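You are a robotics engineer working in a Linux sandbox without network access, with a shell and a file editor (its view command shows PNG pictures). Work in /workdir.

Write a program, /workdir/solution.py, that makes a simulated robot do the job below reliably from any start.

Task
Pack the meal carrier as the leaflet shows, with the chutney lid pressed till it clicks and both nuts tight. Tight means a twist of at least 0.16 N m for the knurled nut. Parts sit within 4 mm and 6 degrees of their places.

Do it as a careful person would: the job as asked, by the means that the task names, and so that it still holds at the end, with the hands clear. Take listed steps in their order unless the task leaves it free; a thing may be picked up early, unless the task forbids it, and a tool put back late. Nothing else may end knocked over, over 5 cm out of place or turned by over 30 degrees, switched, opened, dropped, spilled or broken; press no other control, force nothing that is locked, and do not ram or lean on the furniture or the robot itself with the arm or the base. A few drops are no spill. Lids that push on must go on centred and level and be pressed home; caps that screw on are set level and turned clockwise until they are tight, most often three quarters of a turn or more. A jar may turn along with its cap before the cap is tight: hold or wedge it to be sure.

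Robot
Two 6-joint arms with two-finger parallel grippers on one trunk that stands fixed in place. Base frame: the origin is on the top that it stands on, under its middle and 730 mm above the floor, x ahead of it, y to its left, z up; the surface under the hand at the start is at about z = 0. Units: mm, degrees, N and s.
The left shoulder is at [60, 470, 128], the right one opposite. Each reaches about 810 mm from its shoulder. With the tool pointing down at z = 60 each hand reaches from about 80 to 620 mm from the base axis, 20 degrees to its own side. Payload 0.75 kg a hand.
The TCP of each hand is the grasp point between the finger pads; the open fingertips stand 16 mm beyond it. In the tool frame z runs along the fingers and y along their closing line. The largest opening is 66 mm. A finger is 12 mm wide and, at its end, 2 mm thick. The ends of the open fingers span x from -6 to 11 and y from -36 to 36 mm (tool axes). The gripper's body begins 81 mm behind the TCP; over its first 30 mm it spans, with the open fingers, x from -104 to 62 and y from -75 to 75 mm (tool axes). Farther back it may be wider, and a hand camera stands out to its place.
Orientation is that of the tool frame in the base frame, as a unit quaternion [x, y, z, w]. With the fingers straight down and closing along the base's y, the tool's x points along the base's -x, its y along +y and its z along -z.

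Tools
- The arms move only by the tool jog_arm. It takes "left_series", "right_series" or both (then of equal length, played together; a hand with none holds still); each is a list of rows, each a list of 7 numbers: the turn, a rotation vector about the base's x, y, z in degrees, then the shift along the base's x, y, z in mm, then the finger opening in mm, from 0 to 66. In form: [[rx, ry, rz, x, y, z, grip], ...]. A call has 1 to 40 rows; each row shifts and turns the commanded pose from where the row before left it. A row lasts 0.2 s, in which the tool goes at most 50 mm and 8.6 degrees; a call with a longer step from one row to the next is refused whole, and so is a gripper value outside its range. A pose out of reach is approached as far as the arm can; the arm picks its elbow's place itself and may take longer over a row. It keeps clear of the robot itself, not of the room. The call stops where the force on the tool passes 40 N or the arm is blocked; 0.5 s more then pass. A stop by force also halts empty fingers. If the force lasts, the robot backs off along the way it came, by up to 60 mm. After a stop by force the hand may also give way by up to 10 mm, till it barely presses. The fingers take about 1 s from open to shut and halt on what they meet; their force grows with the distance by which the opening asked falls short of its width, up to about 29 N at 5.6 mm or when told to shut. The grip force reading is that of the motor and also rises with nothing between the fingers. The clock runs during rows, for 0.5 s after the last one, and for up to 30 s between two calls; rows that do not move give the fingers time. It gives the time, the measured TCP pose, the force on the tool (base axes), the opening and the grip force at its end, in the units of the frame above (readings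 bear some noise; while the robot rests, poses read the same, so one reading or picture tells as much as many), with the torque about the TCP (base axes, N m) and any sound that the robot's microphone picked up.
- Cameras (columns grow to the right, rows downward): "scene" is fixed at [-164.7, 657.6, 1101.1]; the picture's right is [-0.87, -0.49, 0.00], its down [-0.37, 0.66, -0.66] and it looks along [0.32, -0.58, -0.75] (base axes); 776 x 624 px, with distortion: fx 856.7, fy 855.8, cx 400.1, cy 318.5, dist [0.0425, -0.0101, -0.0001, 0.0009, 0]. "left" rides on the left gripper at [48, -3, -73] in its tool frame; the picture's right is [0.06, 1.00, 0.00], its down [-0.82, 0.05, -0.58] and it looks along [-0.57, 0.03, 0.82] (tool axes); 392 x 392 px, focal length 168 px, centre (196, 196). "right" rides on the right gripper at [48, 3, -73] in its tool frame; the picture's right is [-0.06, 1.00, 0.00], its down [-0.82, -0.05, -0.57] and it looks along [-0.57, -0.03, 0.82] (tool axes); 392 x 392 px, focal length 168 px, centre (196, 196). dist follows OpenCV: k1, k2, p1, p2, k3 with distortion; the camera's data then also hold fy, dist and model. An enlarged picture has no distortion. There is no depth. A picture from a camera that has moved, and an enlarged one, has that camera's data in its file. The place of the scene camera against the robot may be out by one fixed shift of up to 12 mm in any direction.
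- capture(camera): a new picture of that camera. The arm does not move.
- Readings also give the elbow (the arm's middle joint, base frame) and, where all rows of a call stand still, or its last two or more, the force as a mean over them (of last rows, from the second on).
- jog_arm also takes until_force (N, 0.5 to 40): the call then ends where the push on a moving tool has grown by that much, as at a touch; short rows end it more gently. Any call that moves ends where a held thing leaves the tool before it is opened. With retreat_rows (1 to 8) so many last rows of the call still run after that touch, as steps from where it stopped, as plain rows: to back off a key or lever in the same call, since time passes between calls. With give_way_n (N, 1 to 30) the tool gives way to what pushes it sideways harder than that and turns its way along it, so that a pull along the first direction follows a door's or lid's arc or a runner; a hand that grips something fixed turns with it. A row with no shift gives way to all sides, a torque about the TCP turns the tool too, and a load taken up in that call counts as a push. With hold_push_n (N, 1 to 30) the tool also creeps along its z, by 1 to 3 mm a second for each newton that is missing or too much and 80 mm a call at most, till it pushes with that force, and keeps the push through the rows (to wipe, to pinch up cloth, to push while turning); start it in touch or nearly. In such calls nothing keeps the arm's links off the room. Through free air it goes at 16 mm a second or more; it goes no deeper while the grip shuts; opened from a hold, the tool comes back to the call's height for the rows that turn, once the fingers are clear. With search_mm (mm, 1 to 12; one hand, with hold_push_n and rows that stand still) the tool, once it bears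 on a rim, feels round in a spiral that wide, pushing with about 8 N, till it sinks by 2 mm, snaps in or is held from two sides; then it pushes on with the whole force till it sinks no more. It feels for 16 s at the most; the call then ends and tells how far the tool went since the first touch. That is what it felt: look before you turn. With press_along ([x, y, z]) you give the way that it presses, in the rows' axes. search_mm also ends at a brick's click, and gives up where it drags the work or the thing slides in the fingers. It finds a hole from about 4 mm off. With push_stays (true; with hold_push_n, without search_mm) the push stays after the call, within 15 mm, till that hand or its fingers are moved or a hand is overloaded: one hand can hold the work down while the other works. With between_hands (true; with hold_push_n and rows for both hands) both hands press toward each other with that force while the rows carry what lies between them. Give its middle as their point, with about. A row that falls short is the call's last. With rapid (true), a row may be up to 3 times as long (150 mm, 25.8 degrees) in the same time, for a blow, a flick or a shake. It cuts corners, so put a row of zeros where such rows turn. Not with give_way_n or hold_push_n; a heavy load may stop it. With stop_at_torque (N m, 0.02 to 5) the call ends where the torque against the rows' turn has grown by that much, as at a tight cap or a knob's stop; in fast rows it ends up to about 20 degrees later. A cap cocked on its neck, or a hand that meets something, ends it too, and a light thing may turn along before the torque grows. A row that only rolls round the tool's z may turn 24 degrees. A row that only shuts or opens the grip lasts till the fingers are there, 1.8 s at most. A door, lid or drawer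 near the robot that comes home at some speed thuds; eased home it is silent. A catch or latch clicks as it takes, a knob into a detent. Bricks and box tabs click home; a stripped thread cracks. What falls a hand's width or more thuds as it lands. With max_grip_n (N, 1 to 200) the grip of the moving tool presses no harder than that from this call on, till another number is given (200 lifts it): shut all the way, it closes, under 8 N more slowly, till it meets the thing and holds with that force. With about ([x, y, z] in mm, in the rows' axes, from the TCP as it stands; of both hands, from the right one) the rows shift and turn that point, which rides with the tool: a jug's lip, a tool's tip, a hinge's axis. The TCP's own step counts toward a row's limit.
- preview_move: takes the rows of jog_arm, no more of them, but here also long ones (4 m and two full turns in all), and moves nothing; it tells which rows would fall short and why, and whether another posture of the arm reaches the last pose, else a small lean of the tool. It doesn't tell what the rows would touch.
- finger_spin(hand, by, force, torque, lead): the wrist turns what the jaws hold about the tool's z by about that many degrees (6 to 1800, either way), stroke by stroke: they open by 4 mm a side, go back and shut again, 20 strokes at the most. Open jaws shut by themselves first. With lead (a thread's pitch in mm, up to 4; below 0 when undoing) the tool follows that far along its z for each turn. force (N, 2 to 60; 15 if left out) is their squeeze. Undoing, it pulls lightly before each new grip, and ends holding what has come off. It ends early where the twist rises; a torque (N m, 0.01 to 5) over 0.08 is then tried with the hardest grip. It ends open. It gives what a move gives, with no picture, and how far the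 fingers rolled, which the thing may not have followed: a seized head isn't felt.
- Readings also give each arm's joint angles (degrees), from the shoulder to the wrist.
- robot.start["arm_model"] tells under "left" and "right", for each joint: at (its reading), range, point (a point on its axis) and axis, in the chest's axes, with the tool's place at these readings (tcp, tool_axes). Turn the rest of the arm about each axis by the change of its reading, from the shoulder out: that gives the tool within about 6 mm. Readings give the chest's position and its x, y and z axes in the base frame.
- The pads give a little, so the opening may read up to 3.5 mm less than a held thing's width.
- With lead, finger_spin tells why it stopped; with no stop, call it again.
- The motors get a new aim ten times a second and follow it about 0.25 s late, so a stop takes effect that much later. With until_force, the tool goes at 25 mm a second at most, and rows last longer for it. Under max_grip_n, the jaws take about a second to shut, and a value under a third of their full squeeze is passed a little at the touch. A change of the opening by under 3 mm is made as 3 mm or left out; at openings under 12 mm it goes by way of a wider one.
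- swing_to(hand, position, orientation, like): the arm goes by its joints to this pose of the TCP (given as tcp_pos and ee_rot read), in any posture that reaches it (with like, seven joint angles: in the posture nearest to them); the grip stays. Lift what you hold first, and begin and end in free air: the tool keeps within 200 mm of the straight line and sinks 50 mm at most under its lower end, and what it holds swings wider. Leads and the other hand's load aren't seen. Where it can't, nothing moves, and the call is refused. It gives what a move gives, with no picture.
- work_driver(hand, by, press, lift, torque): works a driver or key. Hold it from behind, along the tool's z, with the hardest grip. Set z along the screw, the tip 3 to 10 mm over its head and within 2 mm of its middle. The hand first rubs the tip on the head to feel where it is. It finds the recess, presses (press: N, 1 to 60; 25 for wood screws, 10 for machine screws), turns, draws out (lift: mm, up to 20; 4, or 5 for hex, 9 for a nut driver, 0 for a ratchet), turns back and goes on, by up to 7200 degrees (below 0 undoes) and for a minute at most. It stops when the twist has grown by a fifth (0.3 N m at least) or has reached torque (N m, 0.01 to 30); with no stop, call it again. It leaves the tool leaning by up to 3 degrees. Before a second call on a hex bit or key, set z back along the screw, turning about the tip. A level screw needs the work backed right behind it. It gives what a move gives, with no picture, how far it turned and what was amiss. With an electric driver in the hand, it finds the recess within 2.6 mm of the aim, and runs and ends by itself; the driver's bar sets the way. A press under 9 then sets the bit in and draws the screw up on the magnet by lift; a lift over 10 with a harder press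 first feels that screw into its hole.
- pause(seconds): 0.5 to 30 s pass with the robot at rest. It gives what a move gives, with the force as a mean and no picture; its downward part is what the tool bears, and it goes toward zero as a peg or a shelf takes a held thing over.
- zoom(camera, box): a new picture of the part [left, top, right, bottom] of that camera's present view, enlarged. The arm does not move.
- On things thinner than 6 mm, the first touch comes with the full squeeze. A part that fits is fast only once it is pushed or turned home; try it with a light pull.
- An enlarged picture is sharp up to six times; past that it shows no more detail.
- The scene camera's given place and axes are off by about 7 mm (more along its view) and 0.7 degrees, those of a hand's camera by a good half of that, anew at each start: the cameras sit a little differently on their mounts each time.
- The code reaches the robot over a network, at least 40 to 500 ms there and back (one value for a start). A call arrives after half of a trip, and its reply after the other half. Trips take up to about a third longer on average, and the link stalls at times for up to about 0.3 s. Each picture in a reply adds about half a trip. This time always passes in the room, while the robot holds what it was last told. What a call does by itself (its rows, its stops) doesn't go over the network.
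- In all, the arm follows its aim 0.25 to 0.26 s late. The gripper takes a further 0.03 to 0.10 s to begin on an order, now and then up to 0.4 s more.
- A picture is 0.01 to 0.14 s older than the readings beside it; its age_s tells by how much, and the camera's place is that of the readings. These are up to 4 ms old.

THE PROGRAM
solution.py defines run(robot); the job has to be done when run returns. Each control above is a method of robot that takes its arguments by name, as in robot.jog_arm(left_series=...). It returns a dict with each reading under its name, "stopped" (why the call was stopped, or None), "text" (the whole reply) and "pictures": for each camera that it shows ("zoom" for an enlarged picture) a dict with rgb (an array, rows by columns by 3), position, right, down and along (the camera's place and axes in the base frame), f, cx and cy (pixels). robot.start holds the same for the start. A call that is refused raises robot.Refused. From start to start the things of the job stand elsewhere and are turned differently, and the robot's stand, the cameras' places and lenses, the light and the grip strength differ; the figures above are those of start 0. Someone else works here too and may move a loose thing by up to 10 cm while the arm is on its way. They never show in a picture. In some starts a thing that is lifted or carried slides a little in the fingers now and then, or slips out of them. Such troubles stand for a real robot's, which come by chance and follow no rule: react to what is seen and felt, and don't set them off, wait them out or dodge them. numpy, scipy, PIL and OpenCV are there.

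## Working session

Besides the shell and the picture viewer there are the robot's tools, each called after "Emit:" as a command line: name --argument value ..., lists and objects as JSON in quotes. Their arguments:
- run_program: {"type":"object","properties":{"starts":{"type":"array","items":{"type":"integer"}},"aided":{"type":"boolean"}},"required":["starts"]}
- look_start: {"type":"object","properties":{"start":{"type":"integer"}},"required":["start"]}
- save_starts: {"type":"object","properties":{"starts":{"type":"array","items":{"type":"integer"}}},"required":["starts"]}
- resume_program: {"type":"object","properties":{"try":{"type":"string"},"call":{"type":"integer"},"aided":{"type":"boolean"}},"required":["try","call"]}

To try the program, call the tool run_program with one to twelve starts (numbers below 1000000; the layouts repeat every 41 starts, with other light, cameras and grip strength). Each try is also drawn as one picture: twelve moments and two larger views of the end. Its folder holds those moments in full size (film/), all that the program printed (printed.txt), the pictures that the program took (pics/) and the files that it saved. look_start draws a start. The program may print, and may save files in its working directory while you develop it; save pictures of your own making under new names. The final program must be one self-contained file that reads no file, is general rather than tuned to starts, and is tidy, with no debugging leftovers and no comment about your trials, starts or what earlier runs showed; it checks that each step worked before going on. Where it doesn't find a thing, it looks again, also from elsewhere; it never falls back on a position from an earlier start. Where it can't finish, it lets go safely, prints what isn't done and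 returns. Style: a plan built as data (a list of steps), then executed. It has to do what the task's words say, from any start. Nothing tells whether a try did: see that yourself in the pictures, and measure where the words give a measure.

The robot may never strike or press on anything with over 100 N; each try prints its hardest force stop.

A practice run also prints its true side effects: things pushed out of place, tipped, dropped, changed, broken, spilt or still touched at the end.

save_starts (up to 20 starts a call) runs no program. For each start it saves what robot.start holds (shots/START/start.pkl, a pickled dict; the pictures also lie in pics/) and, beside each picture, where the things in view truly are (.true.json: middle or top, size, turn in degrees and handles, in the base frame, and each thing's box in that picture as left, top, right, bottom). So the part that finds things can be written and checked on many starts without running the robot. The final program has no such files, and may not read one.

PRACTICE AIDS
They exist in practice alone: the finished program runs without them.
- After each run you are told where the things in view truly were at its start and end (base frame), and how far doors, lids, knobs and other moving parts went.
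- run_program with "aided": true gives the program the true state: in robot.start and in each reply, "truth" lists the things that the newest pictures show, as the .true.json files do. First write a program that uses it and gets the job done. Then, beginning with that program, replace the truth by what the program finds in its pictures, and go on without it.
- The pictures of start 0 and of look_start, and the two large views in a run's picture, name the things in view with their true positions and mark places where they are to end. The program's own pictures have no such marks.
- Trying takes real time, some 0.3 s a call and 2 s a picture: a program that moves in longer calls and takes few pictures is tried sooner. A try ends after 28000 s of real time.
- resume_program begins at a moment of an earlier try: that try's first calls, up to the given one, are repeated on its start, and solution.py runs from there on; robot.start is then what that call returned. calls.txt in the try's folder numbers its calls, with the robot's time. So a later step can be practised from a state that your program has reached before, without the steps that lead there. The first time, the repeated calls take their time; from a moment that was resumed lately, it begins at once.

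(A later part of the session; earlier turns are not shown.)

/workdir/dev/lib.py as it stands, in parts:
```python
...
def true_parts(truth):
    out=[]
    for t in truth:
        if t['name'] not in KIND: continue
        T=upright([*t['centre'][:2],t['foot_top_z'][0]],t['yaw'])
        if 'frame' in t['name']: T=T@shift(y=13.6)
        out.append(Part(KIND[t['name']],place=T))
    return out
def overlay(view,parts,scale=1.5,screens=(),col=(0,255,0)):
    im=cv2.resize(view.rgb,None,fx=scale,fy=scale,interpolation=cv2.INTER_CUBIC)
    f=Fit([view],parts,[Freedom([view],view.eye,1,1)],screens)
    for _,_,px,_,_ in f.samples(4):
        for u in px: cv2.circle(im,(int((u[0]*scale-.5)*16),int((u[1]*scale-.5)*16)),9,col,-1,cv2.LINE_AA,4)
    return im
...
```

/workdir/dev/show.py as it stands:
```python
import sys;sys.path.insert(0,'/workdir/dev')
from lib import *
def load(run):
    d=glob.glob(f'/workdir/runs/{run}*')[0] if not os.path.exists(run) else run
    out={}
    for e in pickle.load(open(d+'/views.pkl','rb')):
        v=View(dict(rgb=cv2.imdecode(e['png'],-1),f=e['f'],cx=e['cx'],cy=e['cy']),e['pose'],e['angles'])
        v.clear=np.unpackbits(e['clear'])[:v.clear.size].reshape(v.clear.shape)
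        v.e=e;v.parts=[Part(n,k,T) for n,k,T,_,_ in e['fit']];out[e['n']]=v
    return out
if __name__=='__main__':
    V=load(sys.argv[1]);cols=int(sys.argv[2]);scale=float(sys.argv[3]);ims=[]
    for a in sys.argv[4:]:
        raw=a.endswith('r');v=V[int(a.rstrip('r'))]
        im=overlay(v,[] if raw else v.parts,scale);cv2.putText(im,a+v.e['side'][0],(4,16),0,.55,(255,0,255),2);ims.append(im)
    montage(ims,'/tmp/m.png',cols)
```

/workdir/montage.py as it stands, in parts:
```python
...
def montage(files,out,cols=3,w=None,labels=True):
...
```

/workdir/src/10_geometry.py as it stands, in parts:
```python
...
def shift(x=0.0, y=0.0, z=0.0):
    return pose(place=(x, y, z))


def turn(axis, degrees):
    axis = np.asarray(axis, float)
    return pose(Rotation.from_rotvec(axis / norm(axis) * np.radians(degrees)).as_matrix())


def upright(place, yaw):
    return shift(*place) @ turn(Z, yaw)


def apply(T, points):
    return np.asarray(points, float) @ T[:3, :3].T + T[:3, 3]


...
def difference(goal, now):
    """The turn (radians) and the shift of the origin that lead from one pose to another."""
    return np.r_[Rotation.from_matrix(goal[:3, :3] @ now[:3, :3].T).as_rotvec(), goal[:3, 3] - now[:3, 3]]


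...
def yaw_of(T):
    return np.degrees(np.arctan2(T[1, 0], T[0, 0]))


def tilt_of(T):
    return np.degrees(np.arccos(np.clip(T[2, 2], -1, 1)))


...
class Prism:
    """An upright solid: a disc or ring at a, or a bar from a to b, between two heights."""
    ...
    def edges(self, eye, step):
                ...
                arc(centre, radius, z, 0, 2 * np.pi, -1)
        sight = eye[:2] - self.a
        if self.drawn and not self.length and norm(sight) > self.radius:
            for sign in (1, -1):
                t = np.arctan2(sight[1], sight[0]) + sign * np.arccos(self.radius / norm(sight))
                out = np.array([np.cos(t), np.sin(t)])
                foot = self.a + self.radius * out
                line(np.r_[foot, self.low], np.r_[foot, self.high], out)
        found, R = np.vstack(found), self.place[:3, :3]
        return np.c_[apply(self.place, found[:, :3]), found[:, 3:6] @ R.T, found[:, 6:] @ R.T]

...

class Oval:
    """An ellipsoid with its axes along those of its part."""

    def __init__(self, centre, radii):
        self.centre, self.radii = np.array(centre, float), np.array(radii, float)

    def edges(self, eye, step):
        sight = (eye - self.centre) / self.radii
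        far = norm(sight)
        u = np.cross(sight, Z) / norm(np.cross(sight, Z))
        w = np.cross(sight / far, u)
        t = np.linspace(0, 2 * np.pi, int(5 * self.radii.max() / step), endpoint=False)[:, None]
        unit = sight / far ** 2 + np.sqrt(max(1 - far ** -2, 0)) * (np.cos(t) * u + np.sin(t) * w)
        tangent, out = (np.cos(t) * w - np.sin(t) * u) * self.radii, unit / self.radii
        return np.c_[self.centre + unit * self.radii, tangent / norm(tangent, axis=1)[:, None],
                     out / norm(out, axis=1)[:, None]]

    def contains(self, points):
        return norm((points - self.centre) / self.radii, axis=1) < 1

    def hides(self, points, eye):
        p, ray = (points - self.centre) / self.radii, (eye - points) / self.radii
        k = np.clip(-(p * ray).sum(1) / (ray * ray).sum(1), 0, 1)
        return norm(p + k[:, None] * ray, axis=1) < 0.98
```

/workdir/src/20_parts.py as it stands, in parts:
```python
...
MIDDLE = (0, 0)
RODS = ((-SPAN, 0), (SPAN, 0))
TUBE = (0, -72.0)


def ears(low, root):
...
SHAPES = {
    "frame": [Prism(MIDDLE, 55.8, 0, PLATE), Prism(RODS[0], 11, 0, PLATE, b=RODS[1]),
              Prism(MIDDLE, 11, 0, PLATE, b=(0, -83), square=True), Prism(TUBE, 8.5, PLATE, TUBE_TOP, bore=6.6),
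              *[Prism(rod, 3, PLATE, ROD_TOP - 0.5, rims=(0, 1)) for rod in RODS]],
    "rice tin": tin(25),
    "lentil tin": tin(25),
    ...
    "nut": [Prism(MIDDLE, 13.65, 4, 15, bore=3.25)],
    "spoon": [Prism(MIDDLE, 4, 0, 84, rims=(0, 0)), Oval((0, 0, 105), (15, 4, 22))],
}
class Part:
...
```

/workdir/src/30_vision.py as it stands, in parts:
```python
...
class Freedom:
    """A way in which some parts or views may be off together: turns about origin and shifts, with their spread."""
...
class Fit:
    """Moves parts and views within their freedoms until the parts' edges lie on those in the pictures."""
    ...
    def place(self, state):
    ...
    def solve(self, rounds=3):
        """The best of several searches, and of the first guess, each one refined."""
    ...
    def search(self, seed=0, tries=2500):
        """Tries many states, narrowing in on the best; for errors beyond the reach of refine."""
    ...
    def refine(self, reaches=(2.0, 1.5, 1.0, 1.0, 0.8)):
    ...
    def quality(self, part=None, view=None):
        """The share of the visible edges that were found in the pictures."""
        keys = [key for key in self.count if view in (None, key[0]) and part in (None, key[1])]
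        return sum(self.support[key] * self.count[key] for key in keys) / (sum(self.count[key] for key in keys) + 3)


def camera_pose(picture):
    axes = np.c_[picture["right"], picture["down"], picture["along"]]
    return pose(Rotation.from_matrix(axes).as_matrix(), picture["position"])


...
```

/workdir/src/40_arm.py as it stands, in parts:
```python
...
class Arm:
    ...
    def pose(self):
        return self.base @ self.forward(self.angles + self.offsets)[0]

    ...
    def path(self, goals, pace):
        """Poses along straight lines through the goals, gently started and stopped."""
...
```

View /tmp/m.png

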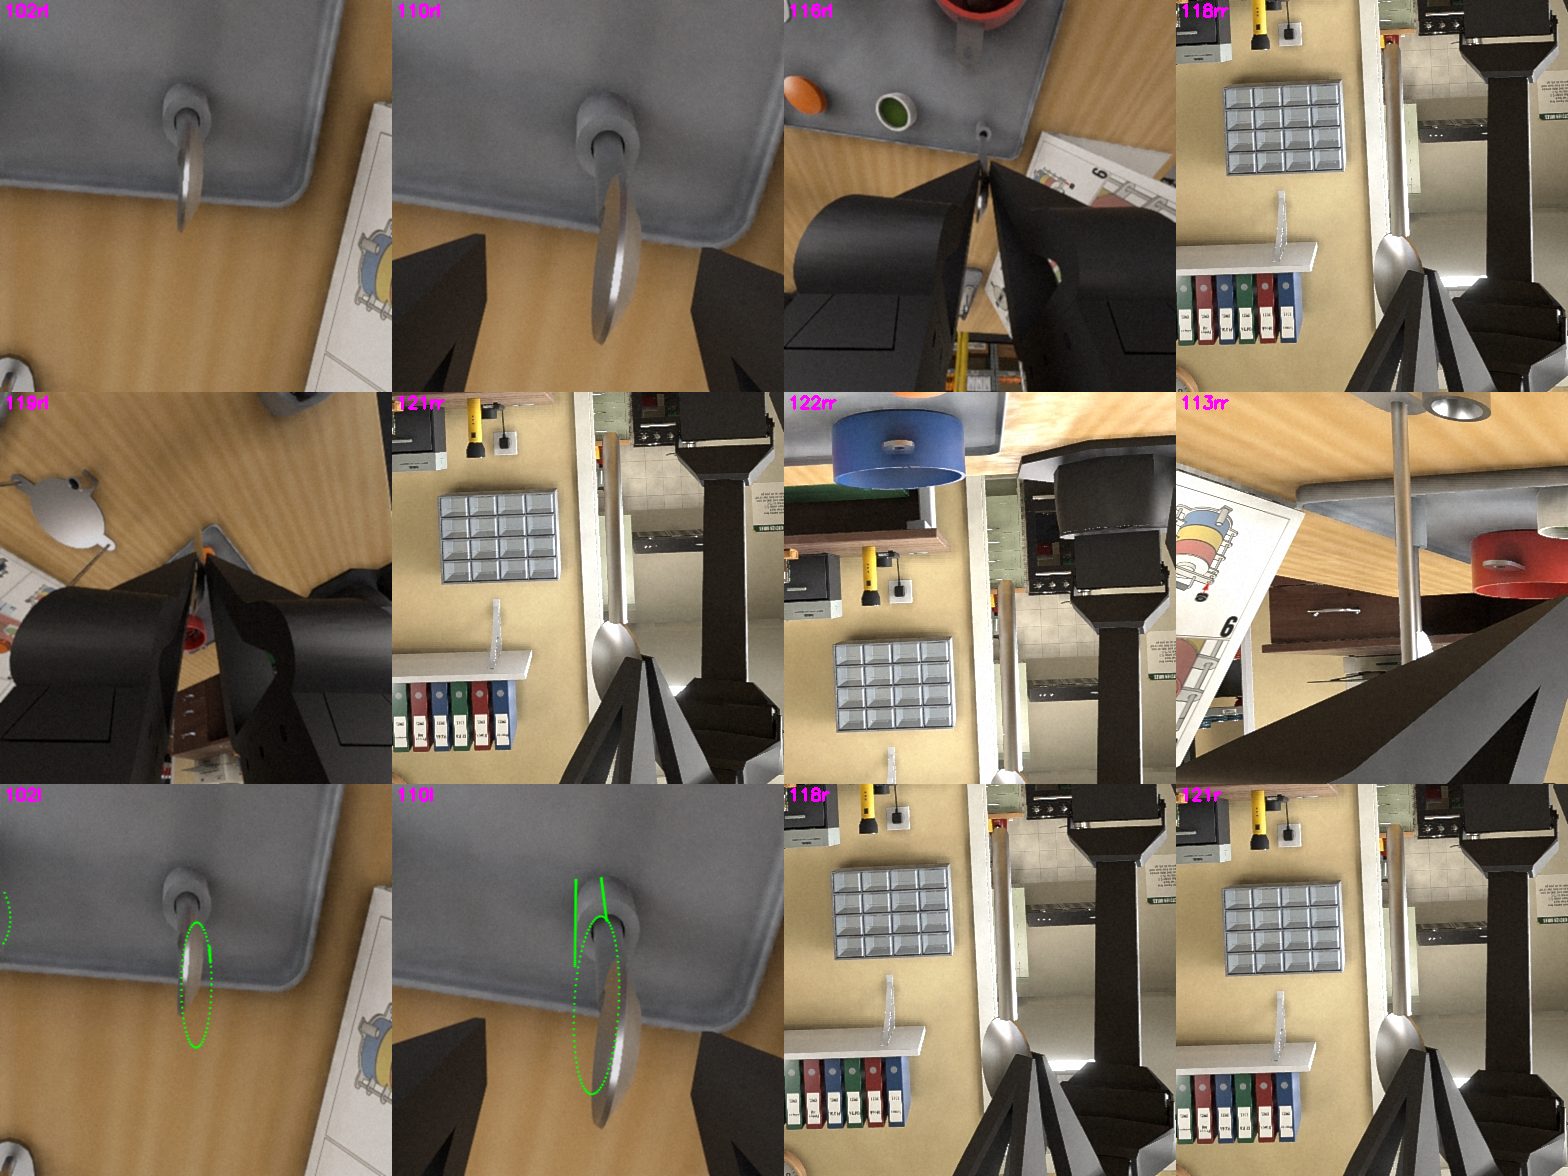

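```bash
cd /workdir && cat > /tmp/f.py <<'E'
import sys;sys.path.insert(0,'/workdir/dev')
from show import *
V=load('009')
ims=[]
def mk(b,ring):
    SHAPES['spoon']=[Prism(MIDDLE,4,0,b[3]-b[2]+2,rims=(0,0)),Oval((0,0,b[3]),b[:3])]
    SHAPES['holder']=[Prism(MIDDLE,ring[0],0,ring[2],bore=ring[1])]
t=[p for p in true_parts(V[110].e['truth']) if p.kind=='spoon'][0];print(t.pose[:3,3],yaw_of(t.pose))
for b in ([15,4,22,105],[15,4,20,107],[15,3,20,107],[15,4,18,109],[15,3.5,21,106]):
  for ring in ([9,5,30],[10,5,30],[8,4.5,30]):
    mk(b,ring);res=[]
    for n in (102,110):
        v=V[n];s=[p for p in v.parts if p.kind=='spoon'][0]
        S=Part('spoon',place=s.pose);H=Part('holder',place=s.pose)
        f=Fit([v],[S,H],[Freedom([S,H],s.pose[:3,3],(0,0,4),(5,5,3)),Freedom([S],s.pose[:3,3]+15*Z,(1,1,0),0)]).solve()
        res+=[round(f.quality(S),2),round(f.quality(H),2),S.pose[:3,3].round(1),round(tilt_of(S.pose),1)]
        if b[2]==20 and b[1]==4 : ims.append(overlay(v,[S,H],1.3))
    print(b,ring,res)
montage(ims,'/tmp/m.png',3)
E
python /tmp/f.py; ls runs/007_start0/film | head -20
```

```text
[440. 115.   4.] -89.99999999999999
[15, 4, 22, 105] [9, 5, 30] [0.44, 0.43, array([436.1, 123. ,   0.2]), np.float64(1.4), 0.53, 0.83, array([448.2, 109.7,   5.3]), np.float64(0.5)]
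[15, 4, 22, 105] [10, 5, 30] [0.39, 0.44, array([434.6, 123.9,   3.6]), np.float64(0.4), 0.53, 0.35, array([449.1, 107.2,   0.4]), np.float64(1.6)]
[15, 4, 22, 105] [8, 4.5, 30] [0.44, 0.48, array([435.6, 124.8,   4.8]), np.float64(1.4), 0.45, 0.48, array([449. , 110.9,   6.6]), np.float64(1.2)]
[15, 4, 20, 107] [9, 5, 30] [0.35, 0.47, array([435.9, 123.8,   3. ]), np.float64(1.0), 0.54, 0.82, array([448.2, 109.7,   5.6]), np.float64(1.0)]
[15, 4, 20, 107] [10, 5, 30] [0.37, 0.39, array([436.7, 122.6,   3.5]), np.float64(0.6), 0.52, 0.36, array([449.2, 107.2,   0.8]), np.float64(1.7)]
[15, 4, 20, 107] [8, 4.5, 30] [0.46, 0.44, array([436.1, 124.5,   4. ]), np.float64(1.1), 0.43, 0.43, array([448.9, 110.8,   5.1]), np.float64(1.3)]
[15, 3, 20, 107] [9, 5, 30] [0.47, 0.47, array([435.6, 123.7,   0.4]), np.float64(2.0), 0.42, 0.83, array([448.1, 109.6,   5.5]), np.float64(0.9)]
[15, 3, 20, 107] [10, 5, 30] [0.44, 0.38, array([436.4, 122.6,   3.4]), np.float64(1.3), 0.39, 0.52, array([449.7, 109.4,   4.7]), np.float64(2.4)]
[15, 3, 20, 107] [8, 4.5, 30] [0.37, 0.41, array([436.1, 123. ,   3.1]), np.float64(1.5), 0.37, 0.48, array([446.7, 110.6,   7.4]), np.float64(1.6)]
[15, 4, 18, 109] [9, 5, 30] [0.35, 0.45, array([435.7, 123.9,   3.4]), np.float64(0.9), 0.52, 0.83, array([448.2, 109.6,   5.9]), np.float64(1.4)]
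[15, 4, 18, 109] [10, 5, 30] [0.44, 0.44, array([435.5, 124.1,   4.5]), np.float64(1.1), 0.49, 0.43, array([449.3, 106.9,   0.1]), np.float64(2.1)]
[15, 4, 18, 109] [8, 4.5, 30] [0.42, 0.46, array([435.7, 124.8,   5.2]), np.float64(1.1), 0.45, 0.48, array([449.3, 110.6,   4.5]), np.float64(1.5)]
[15, 3.5, 21, 106] [9, 5, 30] [0.43, 0.4, array([436. , 123.6,   1.7]), np.float64(1.2), 0.53, 0.83, array([448.2, 109.8,   5.8]), np.float64(0.7)]
[15, 3.5, 21, 106] [10, 5, 30] [0.36, 0.37, array([436.5, 122.4,   2.4]), np.float64(0.9), 0.44, 0.43, array([449.3, 107. ,  -0.8]), np.float64(1.3)]
[15, 3.5, 21, 106] [8, 4.5, 30] [0.42, 0.37, array([436.2, 124.6,   4.2]), np.float64(1.7), 0.41, 0.44, array([448.2, 111.9,   9.4]), np.float64(0.8)]
00_0s.png
01_11s.png
02_39s.png
03_52s.png
04_67s.png
05_78s.png
06_99s.png
07_111s.png
08_130s.png
09_144s.png
10_174s.png
11_184s.png
```

View /tmp/m.png

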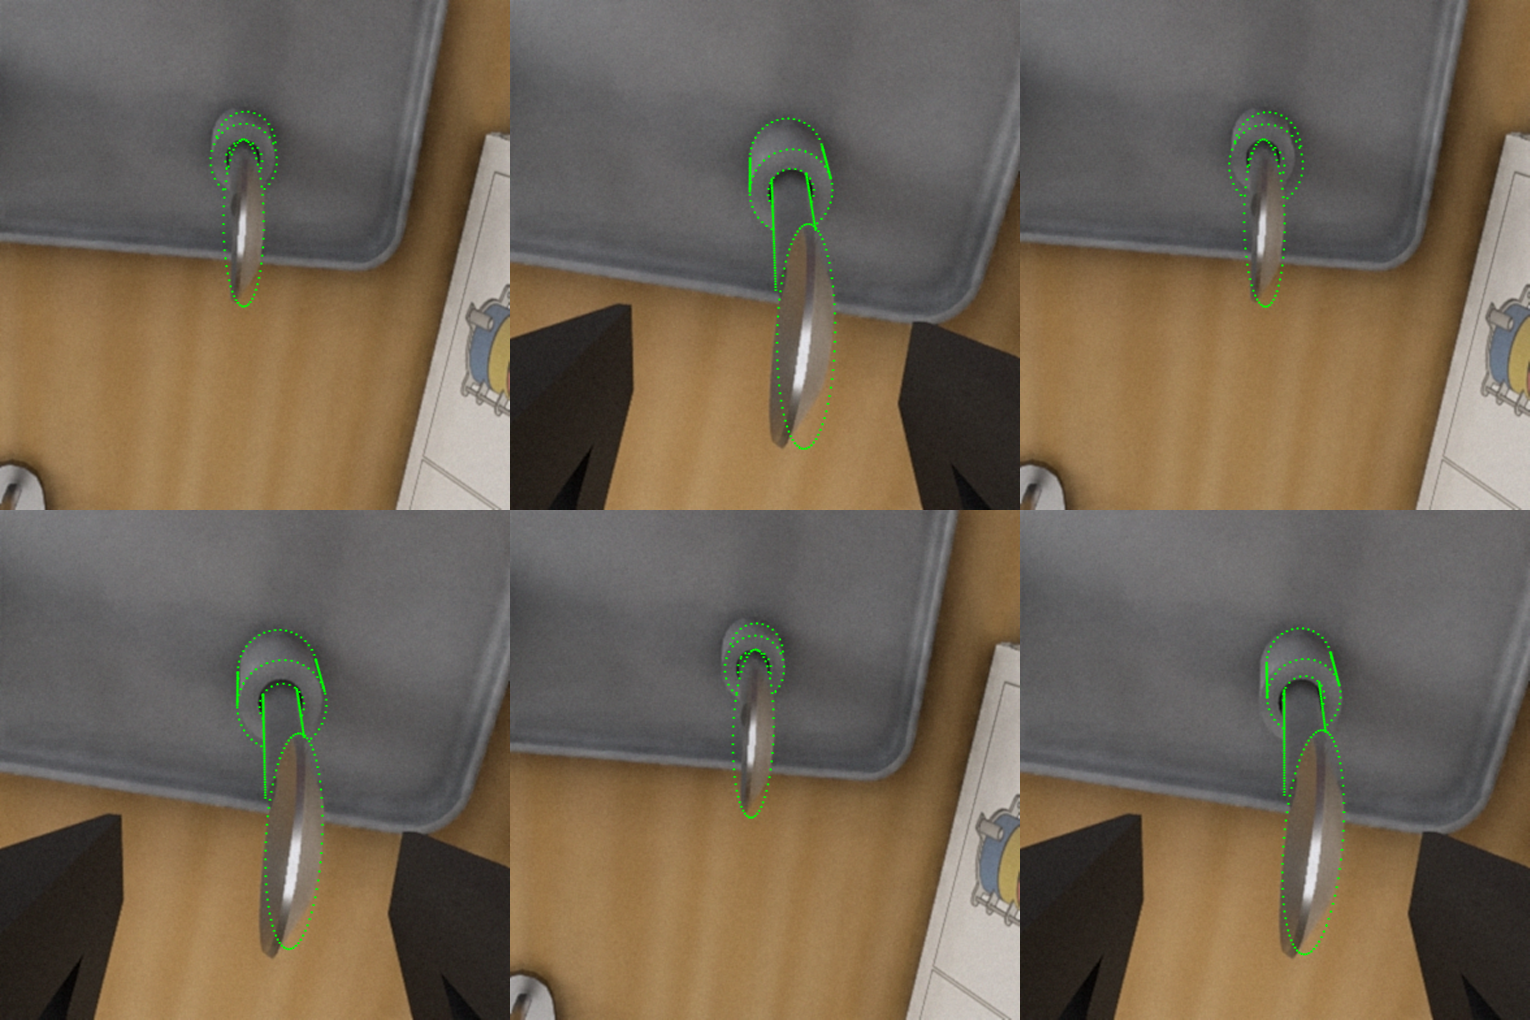

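```bash
cd /workdir && sed -n 136,156p runs/009_start3/log.txt | cut -c1-150; cat > /tmp/f.py <<'E'
import sys;sys.path.insert(0,'/workdir/dev')
from show import *
V=load('009')
for n in (102,110): v=V[n];print(np.degrees(v.angles),v.e['tool'][:3,3],tilt_of(v.e['tool']),v.focal,v.centre,v.eye,v.e['first'][:3,3])
E
python /tmp/f.py; ls runs/009_start3/pics | head -50 | tr '\n' ' '; python dev/show.py 009 4 1.0 27r 32r 56r 84r 145r 173r 178r 206r
```

```text
 #99 t=184 jog r 8  [213.0, -235.9, 258.6] F [-1.3, -2.2, -2.2] w 66.0 0.2  
 #100 t=188 jog r 13  [200.0, -167.1, 120.8] F [-0.4, -0.6, 1.5] w 66.0 0.0  
 #101 t=192 jog l 21  [437.9, 124.2, 224.0] F [2.7, -3.6, 0.1] w 65.8 0.1  
 #102 zoom {'camera': 'left', 'box': [152, 80, 250, 178]}
locate spoon 0.29 rot [0.  0.  4.7] mm [0.5 0.9 0. ]
 #103 t=194 jog l 4  [436.4, 129.9, 177.4] F [-3.4, 3.5, -1.1] w 29.8 0.0  
 #104 t=195 jog l 1  [436.5, 129.7, 155.1] F [-5.1, 4.6, -2.3] w 29.8 0.0  
 #105 t=196 jog l 1  [439.0, 124.3, 163.1] F [2.4, -1.9, -0.2] w 29.8 0.1  
 #106 t=197 jog l 1  [438.2, 125.0, 157.9] F [5.7, -4.8, 2.2] w 29.8 0.1  
 #107 t=198 jog l 1  [439.2, 126.1, 157.9] F [5.7, -4.7, 1.2] w 29.8 0.1  
 #108 t=198 jog l 1  [437.6, 128.0, 157.8] F [3.7, -4.3, 0.3] w 29.8 0.1  
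 #109 t=199 jog l 1  [437.1, 127.8, 159.0] F [4.7, -4.3, 0.3] w 29.8 0.0  
 #110 zoom {'camera': 'left', 'box': [151, 100, 249, 198]}
locate spoon 0.41 rot [ 0.   0.  -0.4] mm [1.7 0.6 0. ]
 #111 t=201 jog l 6  [438.9, 127.2, 123.2] F [1.4, -0.7, 2.2] w 29.8 0.1  
 #112 t=202 jog l 1  [439.2, 127.3, 118.7] F [-4.0, 3.9, -1.2] w 29.8 0.1  
at grip rot [0.1 0.3 0.1] mm [0.4 0.3 0.8]
 #113 zoom {'camera': 'right', 'box': [39, 122, 146, 229]}
 #114 t=205 jog l 2 {'max_grip_n': 12} [440.9, 129.1, 118.7] F [-2.0, 2.1, -0.5] w 5.2 12.7  
 #115 t=207 jog l 7  [442.2, 127.7, 161.1] F [-4.9, 4.9, -4.3] w 5.0 13.4  
 #116 capture {'camera': 'left'}
[ 42.64  45.7   18.76  -0.92 119.88 -44.67] [440.72 115.86 227.29] 178.13593435977893 672.9 [176. 464.] [437.81 160.41 296.59] [437.81 160.41 296.59]
[ 42.8   34.65  52.04  -1.74  96.46 -40.71] [439.44 118.49 161.47] 179.52724499674733 672.9 [180. 384.] [431.57 162.89 230.49] [431.57 162.89 230.49]
000_left.json 000_left.png 000_right.json 000_right.png 000_scene.json 000_scene.png 002_left.json 002_left.png 005_left.json 005_left.png 008_left.json 008_left.png 011_left.json 011_left.png 013_right.json 013_right.png 015_right.json 015_right.png 018_right.json 018_right.png 021_right.json 021_right.png 025_zoom.json 025_zoom.png 029_zoom.json 029_zoom.png 034_zoom.json 034_zoom.png 038_left.json 038_left.png 041_zoom.json 041_zoom.png 042_left.json 042_left.png 044_zoom.json 044_zoom.png 045_zoom.json 045_zoom.png 061_zoom.json 061_zoom.png 066_zoom.json 066_zoom.png 070_zoom.json 070_zoom.png 074_left.json 074_left.png 077_zoom.json 077_zoom.png 078_left.json 078_left.png 
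```

View /tmp/m.png

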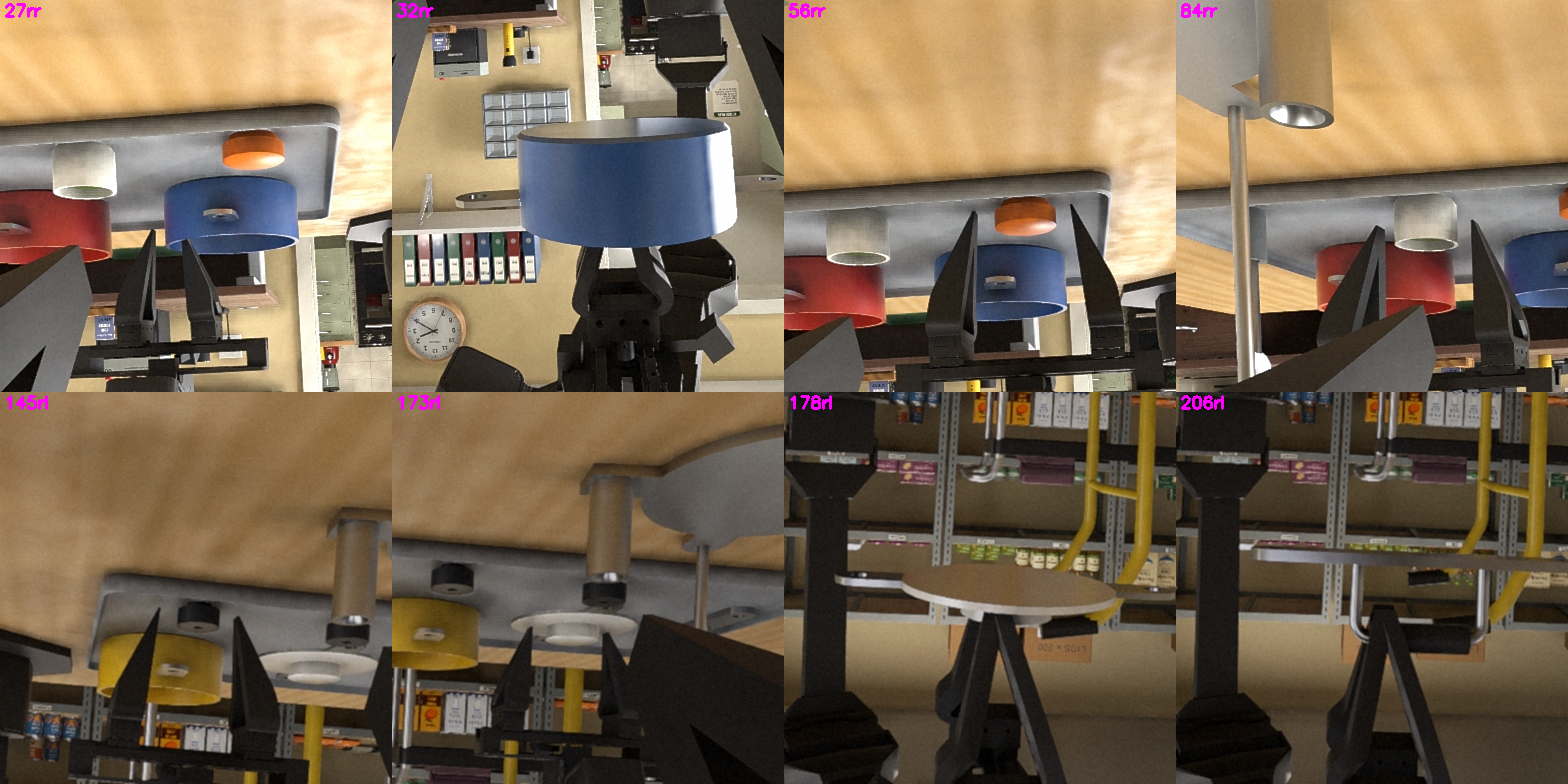

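```bash
cd /workdir && cat > /tmp/f.py <<'E'
import sys,json;sys.path.insert(0,'/workdir/dev')
from show import *
V=load('009')
J=[(f,json.load(open(f))) for f in sorted(glob.glob('runs/009_start3/pics/*.json'))[3:]]
print(len(J),len(V))
for (f,j),(n,v) in zip(J,V.items()):
    if v.e['side']=='left' and n<120:
        C=camera_pose(j);d=difference(v.e['first'],C)
        print(n,f[-13:],np.degrees(v.angles).round(0),np.degrees(d[:3]).round(1),d[3:].round(1),j.get('age_s'),j['f'],j['cx'],j['cy'],v.focal,v.centre)
E
python /tmp/f.py; sed -n 1,22p runs/009_start3/log.txt | cut -c1-150; grep -n "^1[23][0-9]" runs/009_start3/calls.txt | cut -c1-200 | head -20
```

```text
54 54
2 002_left.json [44. -4. 86.  0. 98. 44.] [ 0.1 -0.1 -0.1] [ 2.  -3.2 -3.1] 0.108 168.2 196.0 196.0 168.2 [196. 196.]
4 005_left.json [ 68. -33. 128. -20.  71.  53.] [-2.9  0.4 -1. ] [  0.3 -10.6  -0.4] 0.129 168.2 196.0 196.0 168.2 [196. 196.]
6 008_left.json [ 48.  10.  80.  -3.  95. 131.] [-3.2 -0.2 -2.9] [ 0.5 -4.   3. ] 0.107 168.2 196.0 196.0 168.2 [196. 196.]
8 011_left.json [ 27.  -6. 100.  12.  84. -67.] [-2.9 -2.  -1.7] [ 1.3 -7.9 -0.8] 0.125 168.2 196.0 196.0 168.2 [196. 196.]
19 025_zoom.json [ 40.  -2.  95.  -2.  90. -50.] [-3.5 -0.8 -1.7] [ 0.8 -8.3 -3.4] 0.119 390.2 285.3 433.8 390.2 [285.3 433.8]
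23 029_zoom.json [ 39.   4. 115.  -2.  63. -50.] [-3.3 -1.  -0.9] [ 1.4 -8.8 -3.6] 0.121 264.8 308.6 308.6 264.8 [308.6 308.6]
30 038_left.json [ 39.   4. 113.  -2.  66. -51.] [-3.3 -1.  -1. ] [ 1.3 -8.8 -3.5] 0.106 168.2 196.0 196.0 168.2 [196. 196.]
33 042_left.json [ 73.  24.  59.  -3. 101.  74.] [-3.   0.9 -2.1] [-0.6 -7.3 -0.1] 0.123 168.2 196.0 196.0 168.2 [196. 196.]
48 061_zoom.json [ 62.   8.  81.  -1.  95. -27.] [-3.5  0.5 -1.8] [-2.  -8.4 -3.4] 0.138 672.9 176.0 524.0 672.9 [176. 524.]
52 066_zoom.json [ 62.  16. 105.  -2.  62. -27.] [-3.4  0.3 -0.9] [-1.7 -9.5 -3.6] 0.125 652.9 186.3 364.8 652.9 [186.3 364.8]
59 074_left.json [ 62.  14. 103.  -2.  65. -26.] [-3.4  0.3 -1. ] [-1.8 -9.5 -3.6] 0.133 168.2 196.0 196.0 168.2 [196. 196.]
62 078_left.json [ 73.  24.  59.  -4. 102.  74.] [-3.   0.9 -2.1] [-0.7 -7.3 -0.1] 0.109 168.2 196.0 196.0 168.2 [196. 196.]
76 096_zoom.json [ 51.  21.  63.  -1. 101. -38.] [-3.6 -0.2 -2. ] [-0.6 -8.1 -3.5] 0.137 672.9 172.0 516.0 672.9 [172. 516.]
80 100_zoom.json [ 51.  24.  89.  -2.  69. -38.] [-3.4 -0.3 -1.1] [-0.3 -9.2 -3.5] 0.132 628.0 190.4 365.9 628.0 [190.4 365.9]
87 108_left.json [ 51.  24.  86.  -2.  73. -38.] [-3.5 -0.2 -1.2] [-0.4 -9.1 -3.6] 0.126 168.2 196.0 196.0 168.2 [196. 196.]
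90 112_left.json [ 73.  25.  57.  -4. 103.  75.] [-3.   0.9 -2.2] [-0.6 -7.2 -0.1] 0.122 168.2 196.0 196.0 168.2 [196. 196.]
102 127_zoom.json [ 43.  46.  19.  -1. 120. -45.] [-3.4 -0.8 -2.6] [ 0.5 -7.1 -3.6] 0.128 672.9 176.0 464.0 672.9 [176. 464.]
110 135_zoom.json [ 43.  35.  52.  -2.  96. -41.] [-3.5 -0.7 -1.9] [ 0.6 -8.3 -3.4] 0.127 672.9 180.0 384.0 672.9 [180. 384.]
116 142_left.json [ 42.  35.  51.  -2.  97. -41.] [-3.5 -0.7 -2. ] [ 0.6 -8.3 -3.3] 0.11 168.2 196.0 196.0 168.2 [196. 196.]
119 145_left.json [ 73.  26.  49.  -2. 110. 119.] [-2.9  0.9 -2.3] [-0.7 -5.5  1.3] 0.128 168.2 196.0 196.0 168.2 [196. 196.]
 #1 t=3 jog l 11  [298.5, 235.9, 273.7] F [3.0, -3.7, 1.2] w 66.0 0.1  
 #2 capture {'camera': 'left'}
survey left [0.72] [ 0.  -0.2 -0.2  1.6 -2.4 -0.2]
 #3 t=6 jog l 7  [209.3, 276.6, 202.1] F [1.0, -1.6, 2.4] w 66.0 0.1  
 #4 capture {'camera': 'left'}
survey left [0.73, 0.76] [-0.  -0.5 -0.2  1.9 -2.1 -2.8]
 #5 t=11 jog l 23  [331.1, 184.3, 217.6] F [-2.5, 2.4, -1.4] w 66.0 0.0  
 #6 capture {'camera': 'left'}
survey left [0.72, 0.76, 0.7] [-0.  -0.3 -0.4  1.7 -2.  -2.2]
 #7 t=20 jog l 38  [336.5, 282.3, 213.6] F [-2.8, 1.0, -1.2] w 66.0 0.1  
 #8 capture {'camera': 'left'}
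survey left [0.72, 0.75, 0.71, 0.75] [-0.  -0.  -0.5  1.9 -2.1 -1.8]
  resid rot [-0.4 -0.7 -0.1] mm [-4.1  1.8 -1. ]
  resid rot [0.5 0.4 0.2] mm [ 0.7 -0.1  0.6]
  resid rot [ 0.2 -0.1 -0.1] mm [-0.3 -0.8 -0.3]
  resid rot [-0.1  0.   0.3] mm [ 1.1 -0.4  0.5]
rice tin [275.7 251.6   4. ] rv [ -0.   -0.  -90.8]
date tin [426.9 249.6   4. ] rv [ -0.   -0.  -90.8]
chutney pot [345.  113.9   4. ] rv [ -0.   -0.  -90.8]
chutney lid [243.7 116.6   4. ] rv [ -0.   -0.  -90.8]
 #9 t=22 jog r 3  [298.5, -306.3, 268.4] F [3.3, 1.3, 2.6] w 66.0 0.0  
 #10 capture {'camera': 'right'}
120:120 215.3 s jog_arm
121:121 215.4 s zoom
122:122 215.5 s zoom
123:123 222.4 s jog_arm
124:124 223.2 s jog_arm
125:125 224.2 s jog_arm
126:126 225.0 s jog_arm
127:127 225.8 s jog_arm
128:128 229.2 s jog_arm
129:129 230.5 s jog_arm
130:130 232.4 s jog_arm
131:131 236.8 s jog_arm
132:132 239.1 s jog_arm
133:133 245.1 s jog_arm
134:134 246.9 s jog_arm
135:135 246.9 s zoom
136:136 249.4 s jog_arm
137:137 250.2 s jog_arm
138:138 251.0 s jog_arm
139:139 251.8 s jog_arm
```

```bash
cd /workdir && cat > /tmp/f.py <<'E'
import sys,json;sys.path.insert(0,'/workdir/dev')
from show import *
V=load('009')
def crop(n,x,y,s): return cv2.resize(V[n].rgb[y:y+s,x:x+s],(520,520),interpolation=cv2.INTER_CUBIC)
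ims=[crop(110,130,160,190),crop(102,120,90,150),crop(118,150,200,130),crop(121,150,200,130),crop(116,130,100,130),crop(6,0,0,392)]
montage(ims,'/tmp/m.png',3)
E
python /tmp/f.py
```

```text
(no output)
```

View /tmp/m.png

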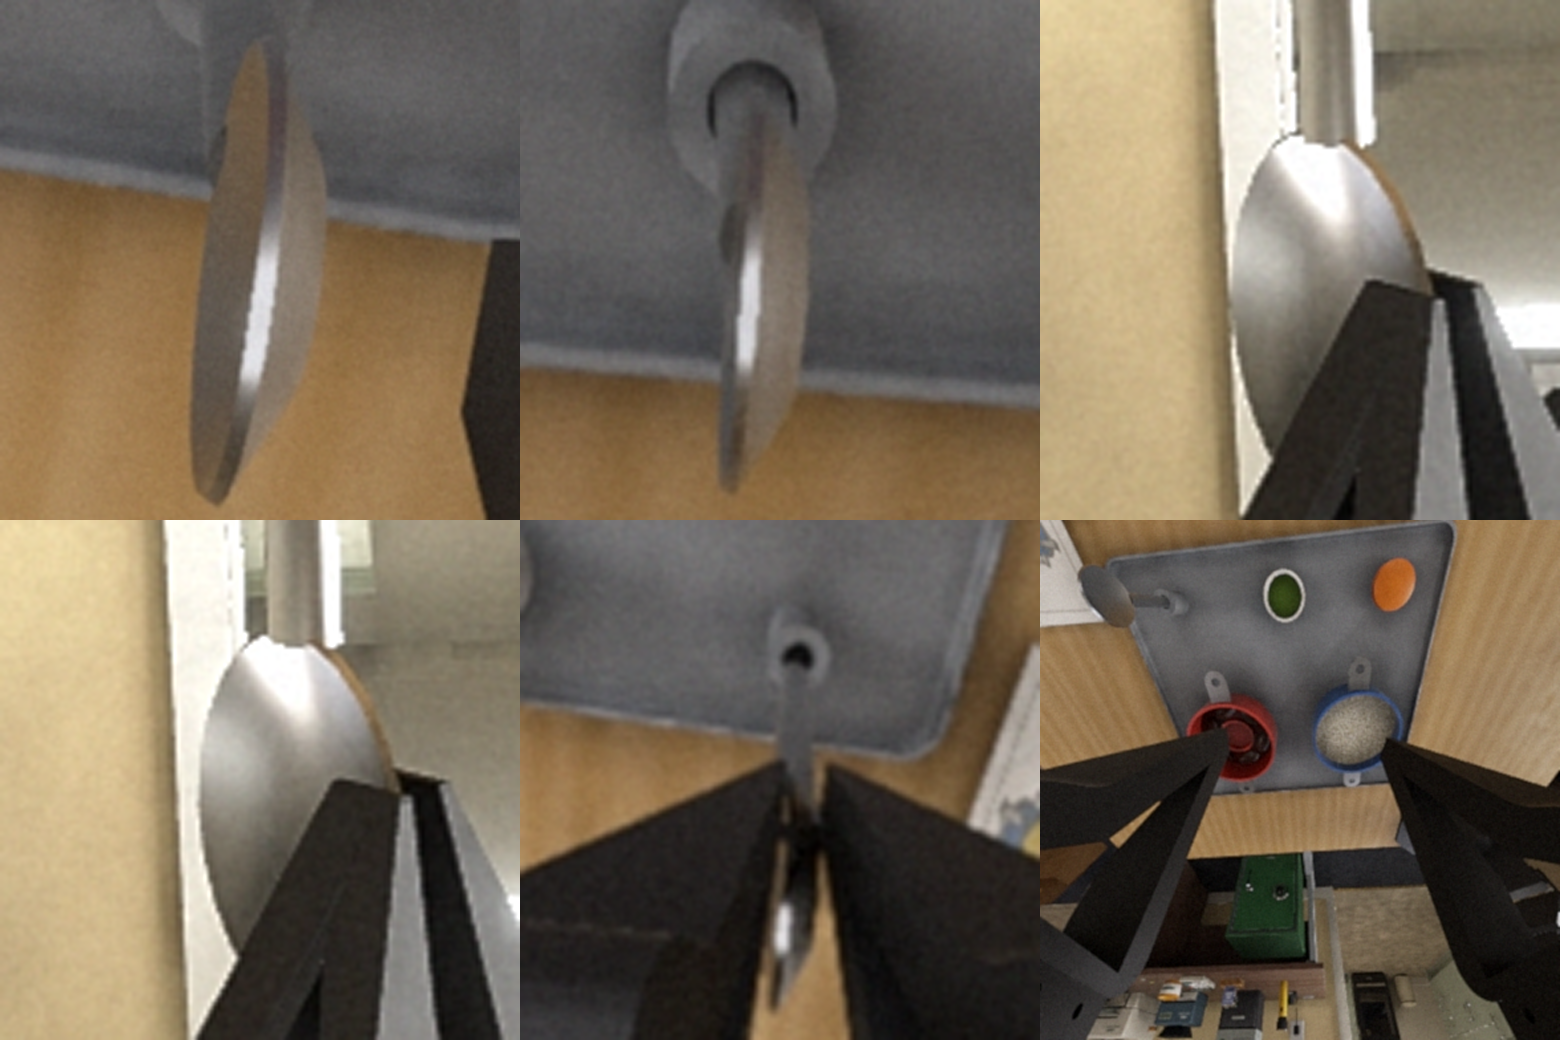

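```bash
cd /workdir && python - <<'E'
import re
s=open('src/20_parts.py').read()
g=open('src/10_geometry.py').read()
i=g.index('class Oval:');g=g[:i].rstrip()+'\n\n\n'
g=g.replace('''        found, R = np.vstack(found), self.place[:3, :3]
        return np.c_[apply(self.place, found[:, :3]), found[:, 3:6] @ R.T, found[:, 6:] @ R.T]''','''        found, R = np.vstack(found), self.place[:3, :3]
        return np.c_[apply(self.place, found[:, :3]), found[:, 3:6] @ R.T, found[:, 6:] @ R.T]''')
open('src/10_geometry.py','w').write(g)
s=s.replace('''    "spoon": [Prism(MIDDLE, 4, 0, 84, rims=(0, 0)), Oval((0, 0, 105), (15, 4, 22))],''','''    "spoon": [Prism(MIDDLE, 4, 2, 84, rims=(0, 0)), Prism(MIDDLE, 15, -2.7, -1.7, place=BOWL),
              Prism(MIDDLE, 9, 2.8, 3, rims=(0, 1), place=BOWL)],
    "spoon stand": [Prism(MIDDLE, 9, 0, 30, bore=4.8)],''')
s=s.replace('''TUBE = (0, -72.0)
''','''TUBE = (0, -72.0)
BOWL = shift(z=105) @ turn(X, -90) @ np.diag([1, 22 / 15, 1, 1])
''')
open('src/20_parts.py','w').write(s)
E
cat > /tmp/f.py <<'E'
import sys;sys.path.insert(0,'/workdir/dev')
from show import *
V=load('009')
def mk(b):
    B=shift(z=127-b[0])@turn(X,-90)@np.diag([1,b[0]/15,1,1])
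    SHAPES['spoon']=[Prism(MIDDLE,4,2,127-2*b[0]+1,rims=(0,0)),Prism(MIDDLE,15,b[1],b[1]+b[2],place=B),Prism(MIDDLE,b[3],b[4]-.2,b[4],rims=(0,1),place=B)]
P={110:upright((448.2,109.7,5.3),-90),102:upright((436,123.5,4),-90)}
def ev(b,yaw,show=False):
    mk(b);q=[];ims=[]
    for n in P:
        v=V[n];T=P[n]@turn(Z,yaw);S=Part('spoon',place=T);H=Part('spoon stand',place=T);v.pose=v.e['pose']
        f=Fit([v],[S,H],[Freedom([S,H],T[:3,3],(0,0,3),(1,1,1)),Freedom([S],T[:3,3]+15*Z,(1,1,0),0)]+([Freedom([S,H],T[:3,3]+100*Z,(4,4,0),0)] if n==102 else []))
        f=f.solve(2) if show else f.search(0,600).refine()
        q.append((f.quality(S),f.quality(H)))
        if show: ims+=[overlay(v,[S,H],3)[250:1150,250:850]];print(n,S.pose[:3,3],yaw_of(S.pose),tilt_of(S.pose),q[-1])
    return ims if show else q[0][0]+.5*q[1][0]
b=np.array([22,-2.7,1,9,3.]);print(ev(b,0),ev(b,180));yaw=0 if ev(b,0)>ev(b,180) else 180
best=ev(b,yaw)
for it in range(3):
  for i,st in enumerate([1,.5,.3,1,.5]):
    for s in(1,-1):
        c=b.copy();c[i]+=s*st;e=ev(c,yaw)
        if e>best+.003: b,best=c,e
  print(b,best)
montage(ev(b,yaw,True),'/tmp/m.png',2)
E
python /tmp/f.py
```

```text
0.7900725056453218 0.5796559313486365
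[21.  -2.7  1.3  8.   2.5] 0.945591308408854
[22.  -2.7  1.3  8.   2.5] 0.9550141401626974
[22.  -2.7  1.3  8.   2.5] 0.9550141401626974
110 [448.24 109.7    4.96] -90.32108845689503 0.642323066095478 (0.649214872820624, 0.8450694750554814)
102 [434.62 124.87   3.53] -89.89278322584609 2.170378926114202 (0.5950867568165803, 0.4921896300817791)
```

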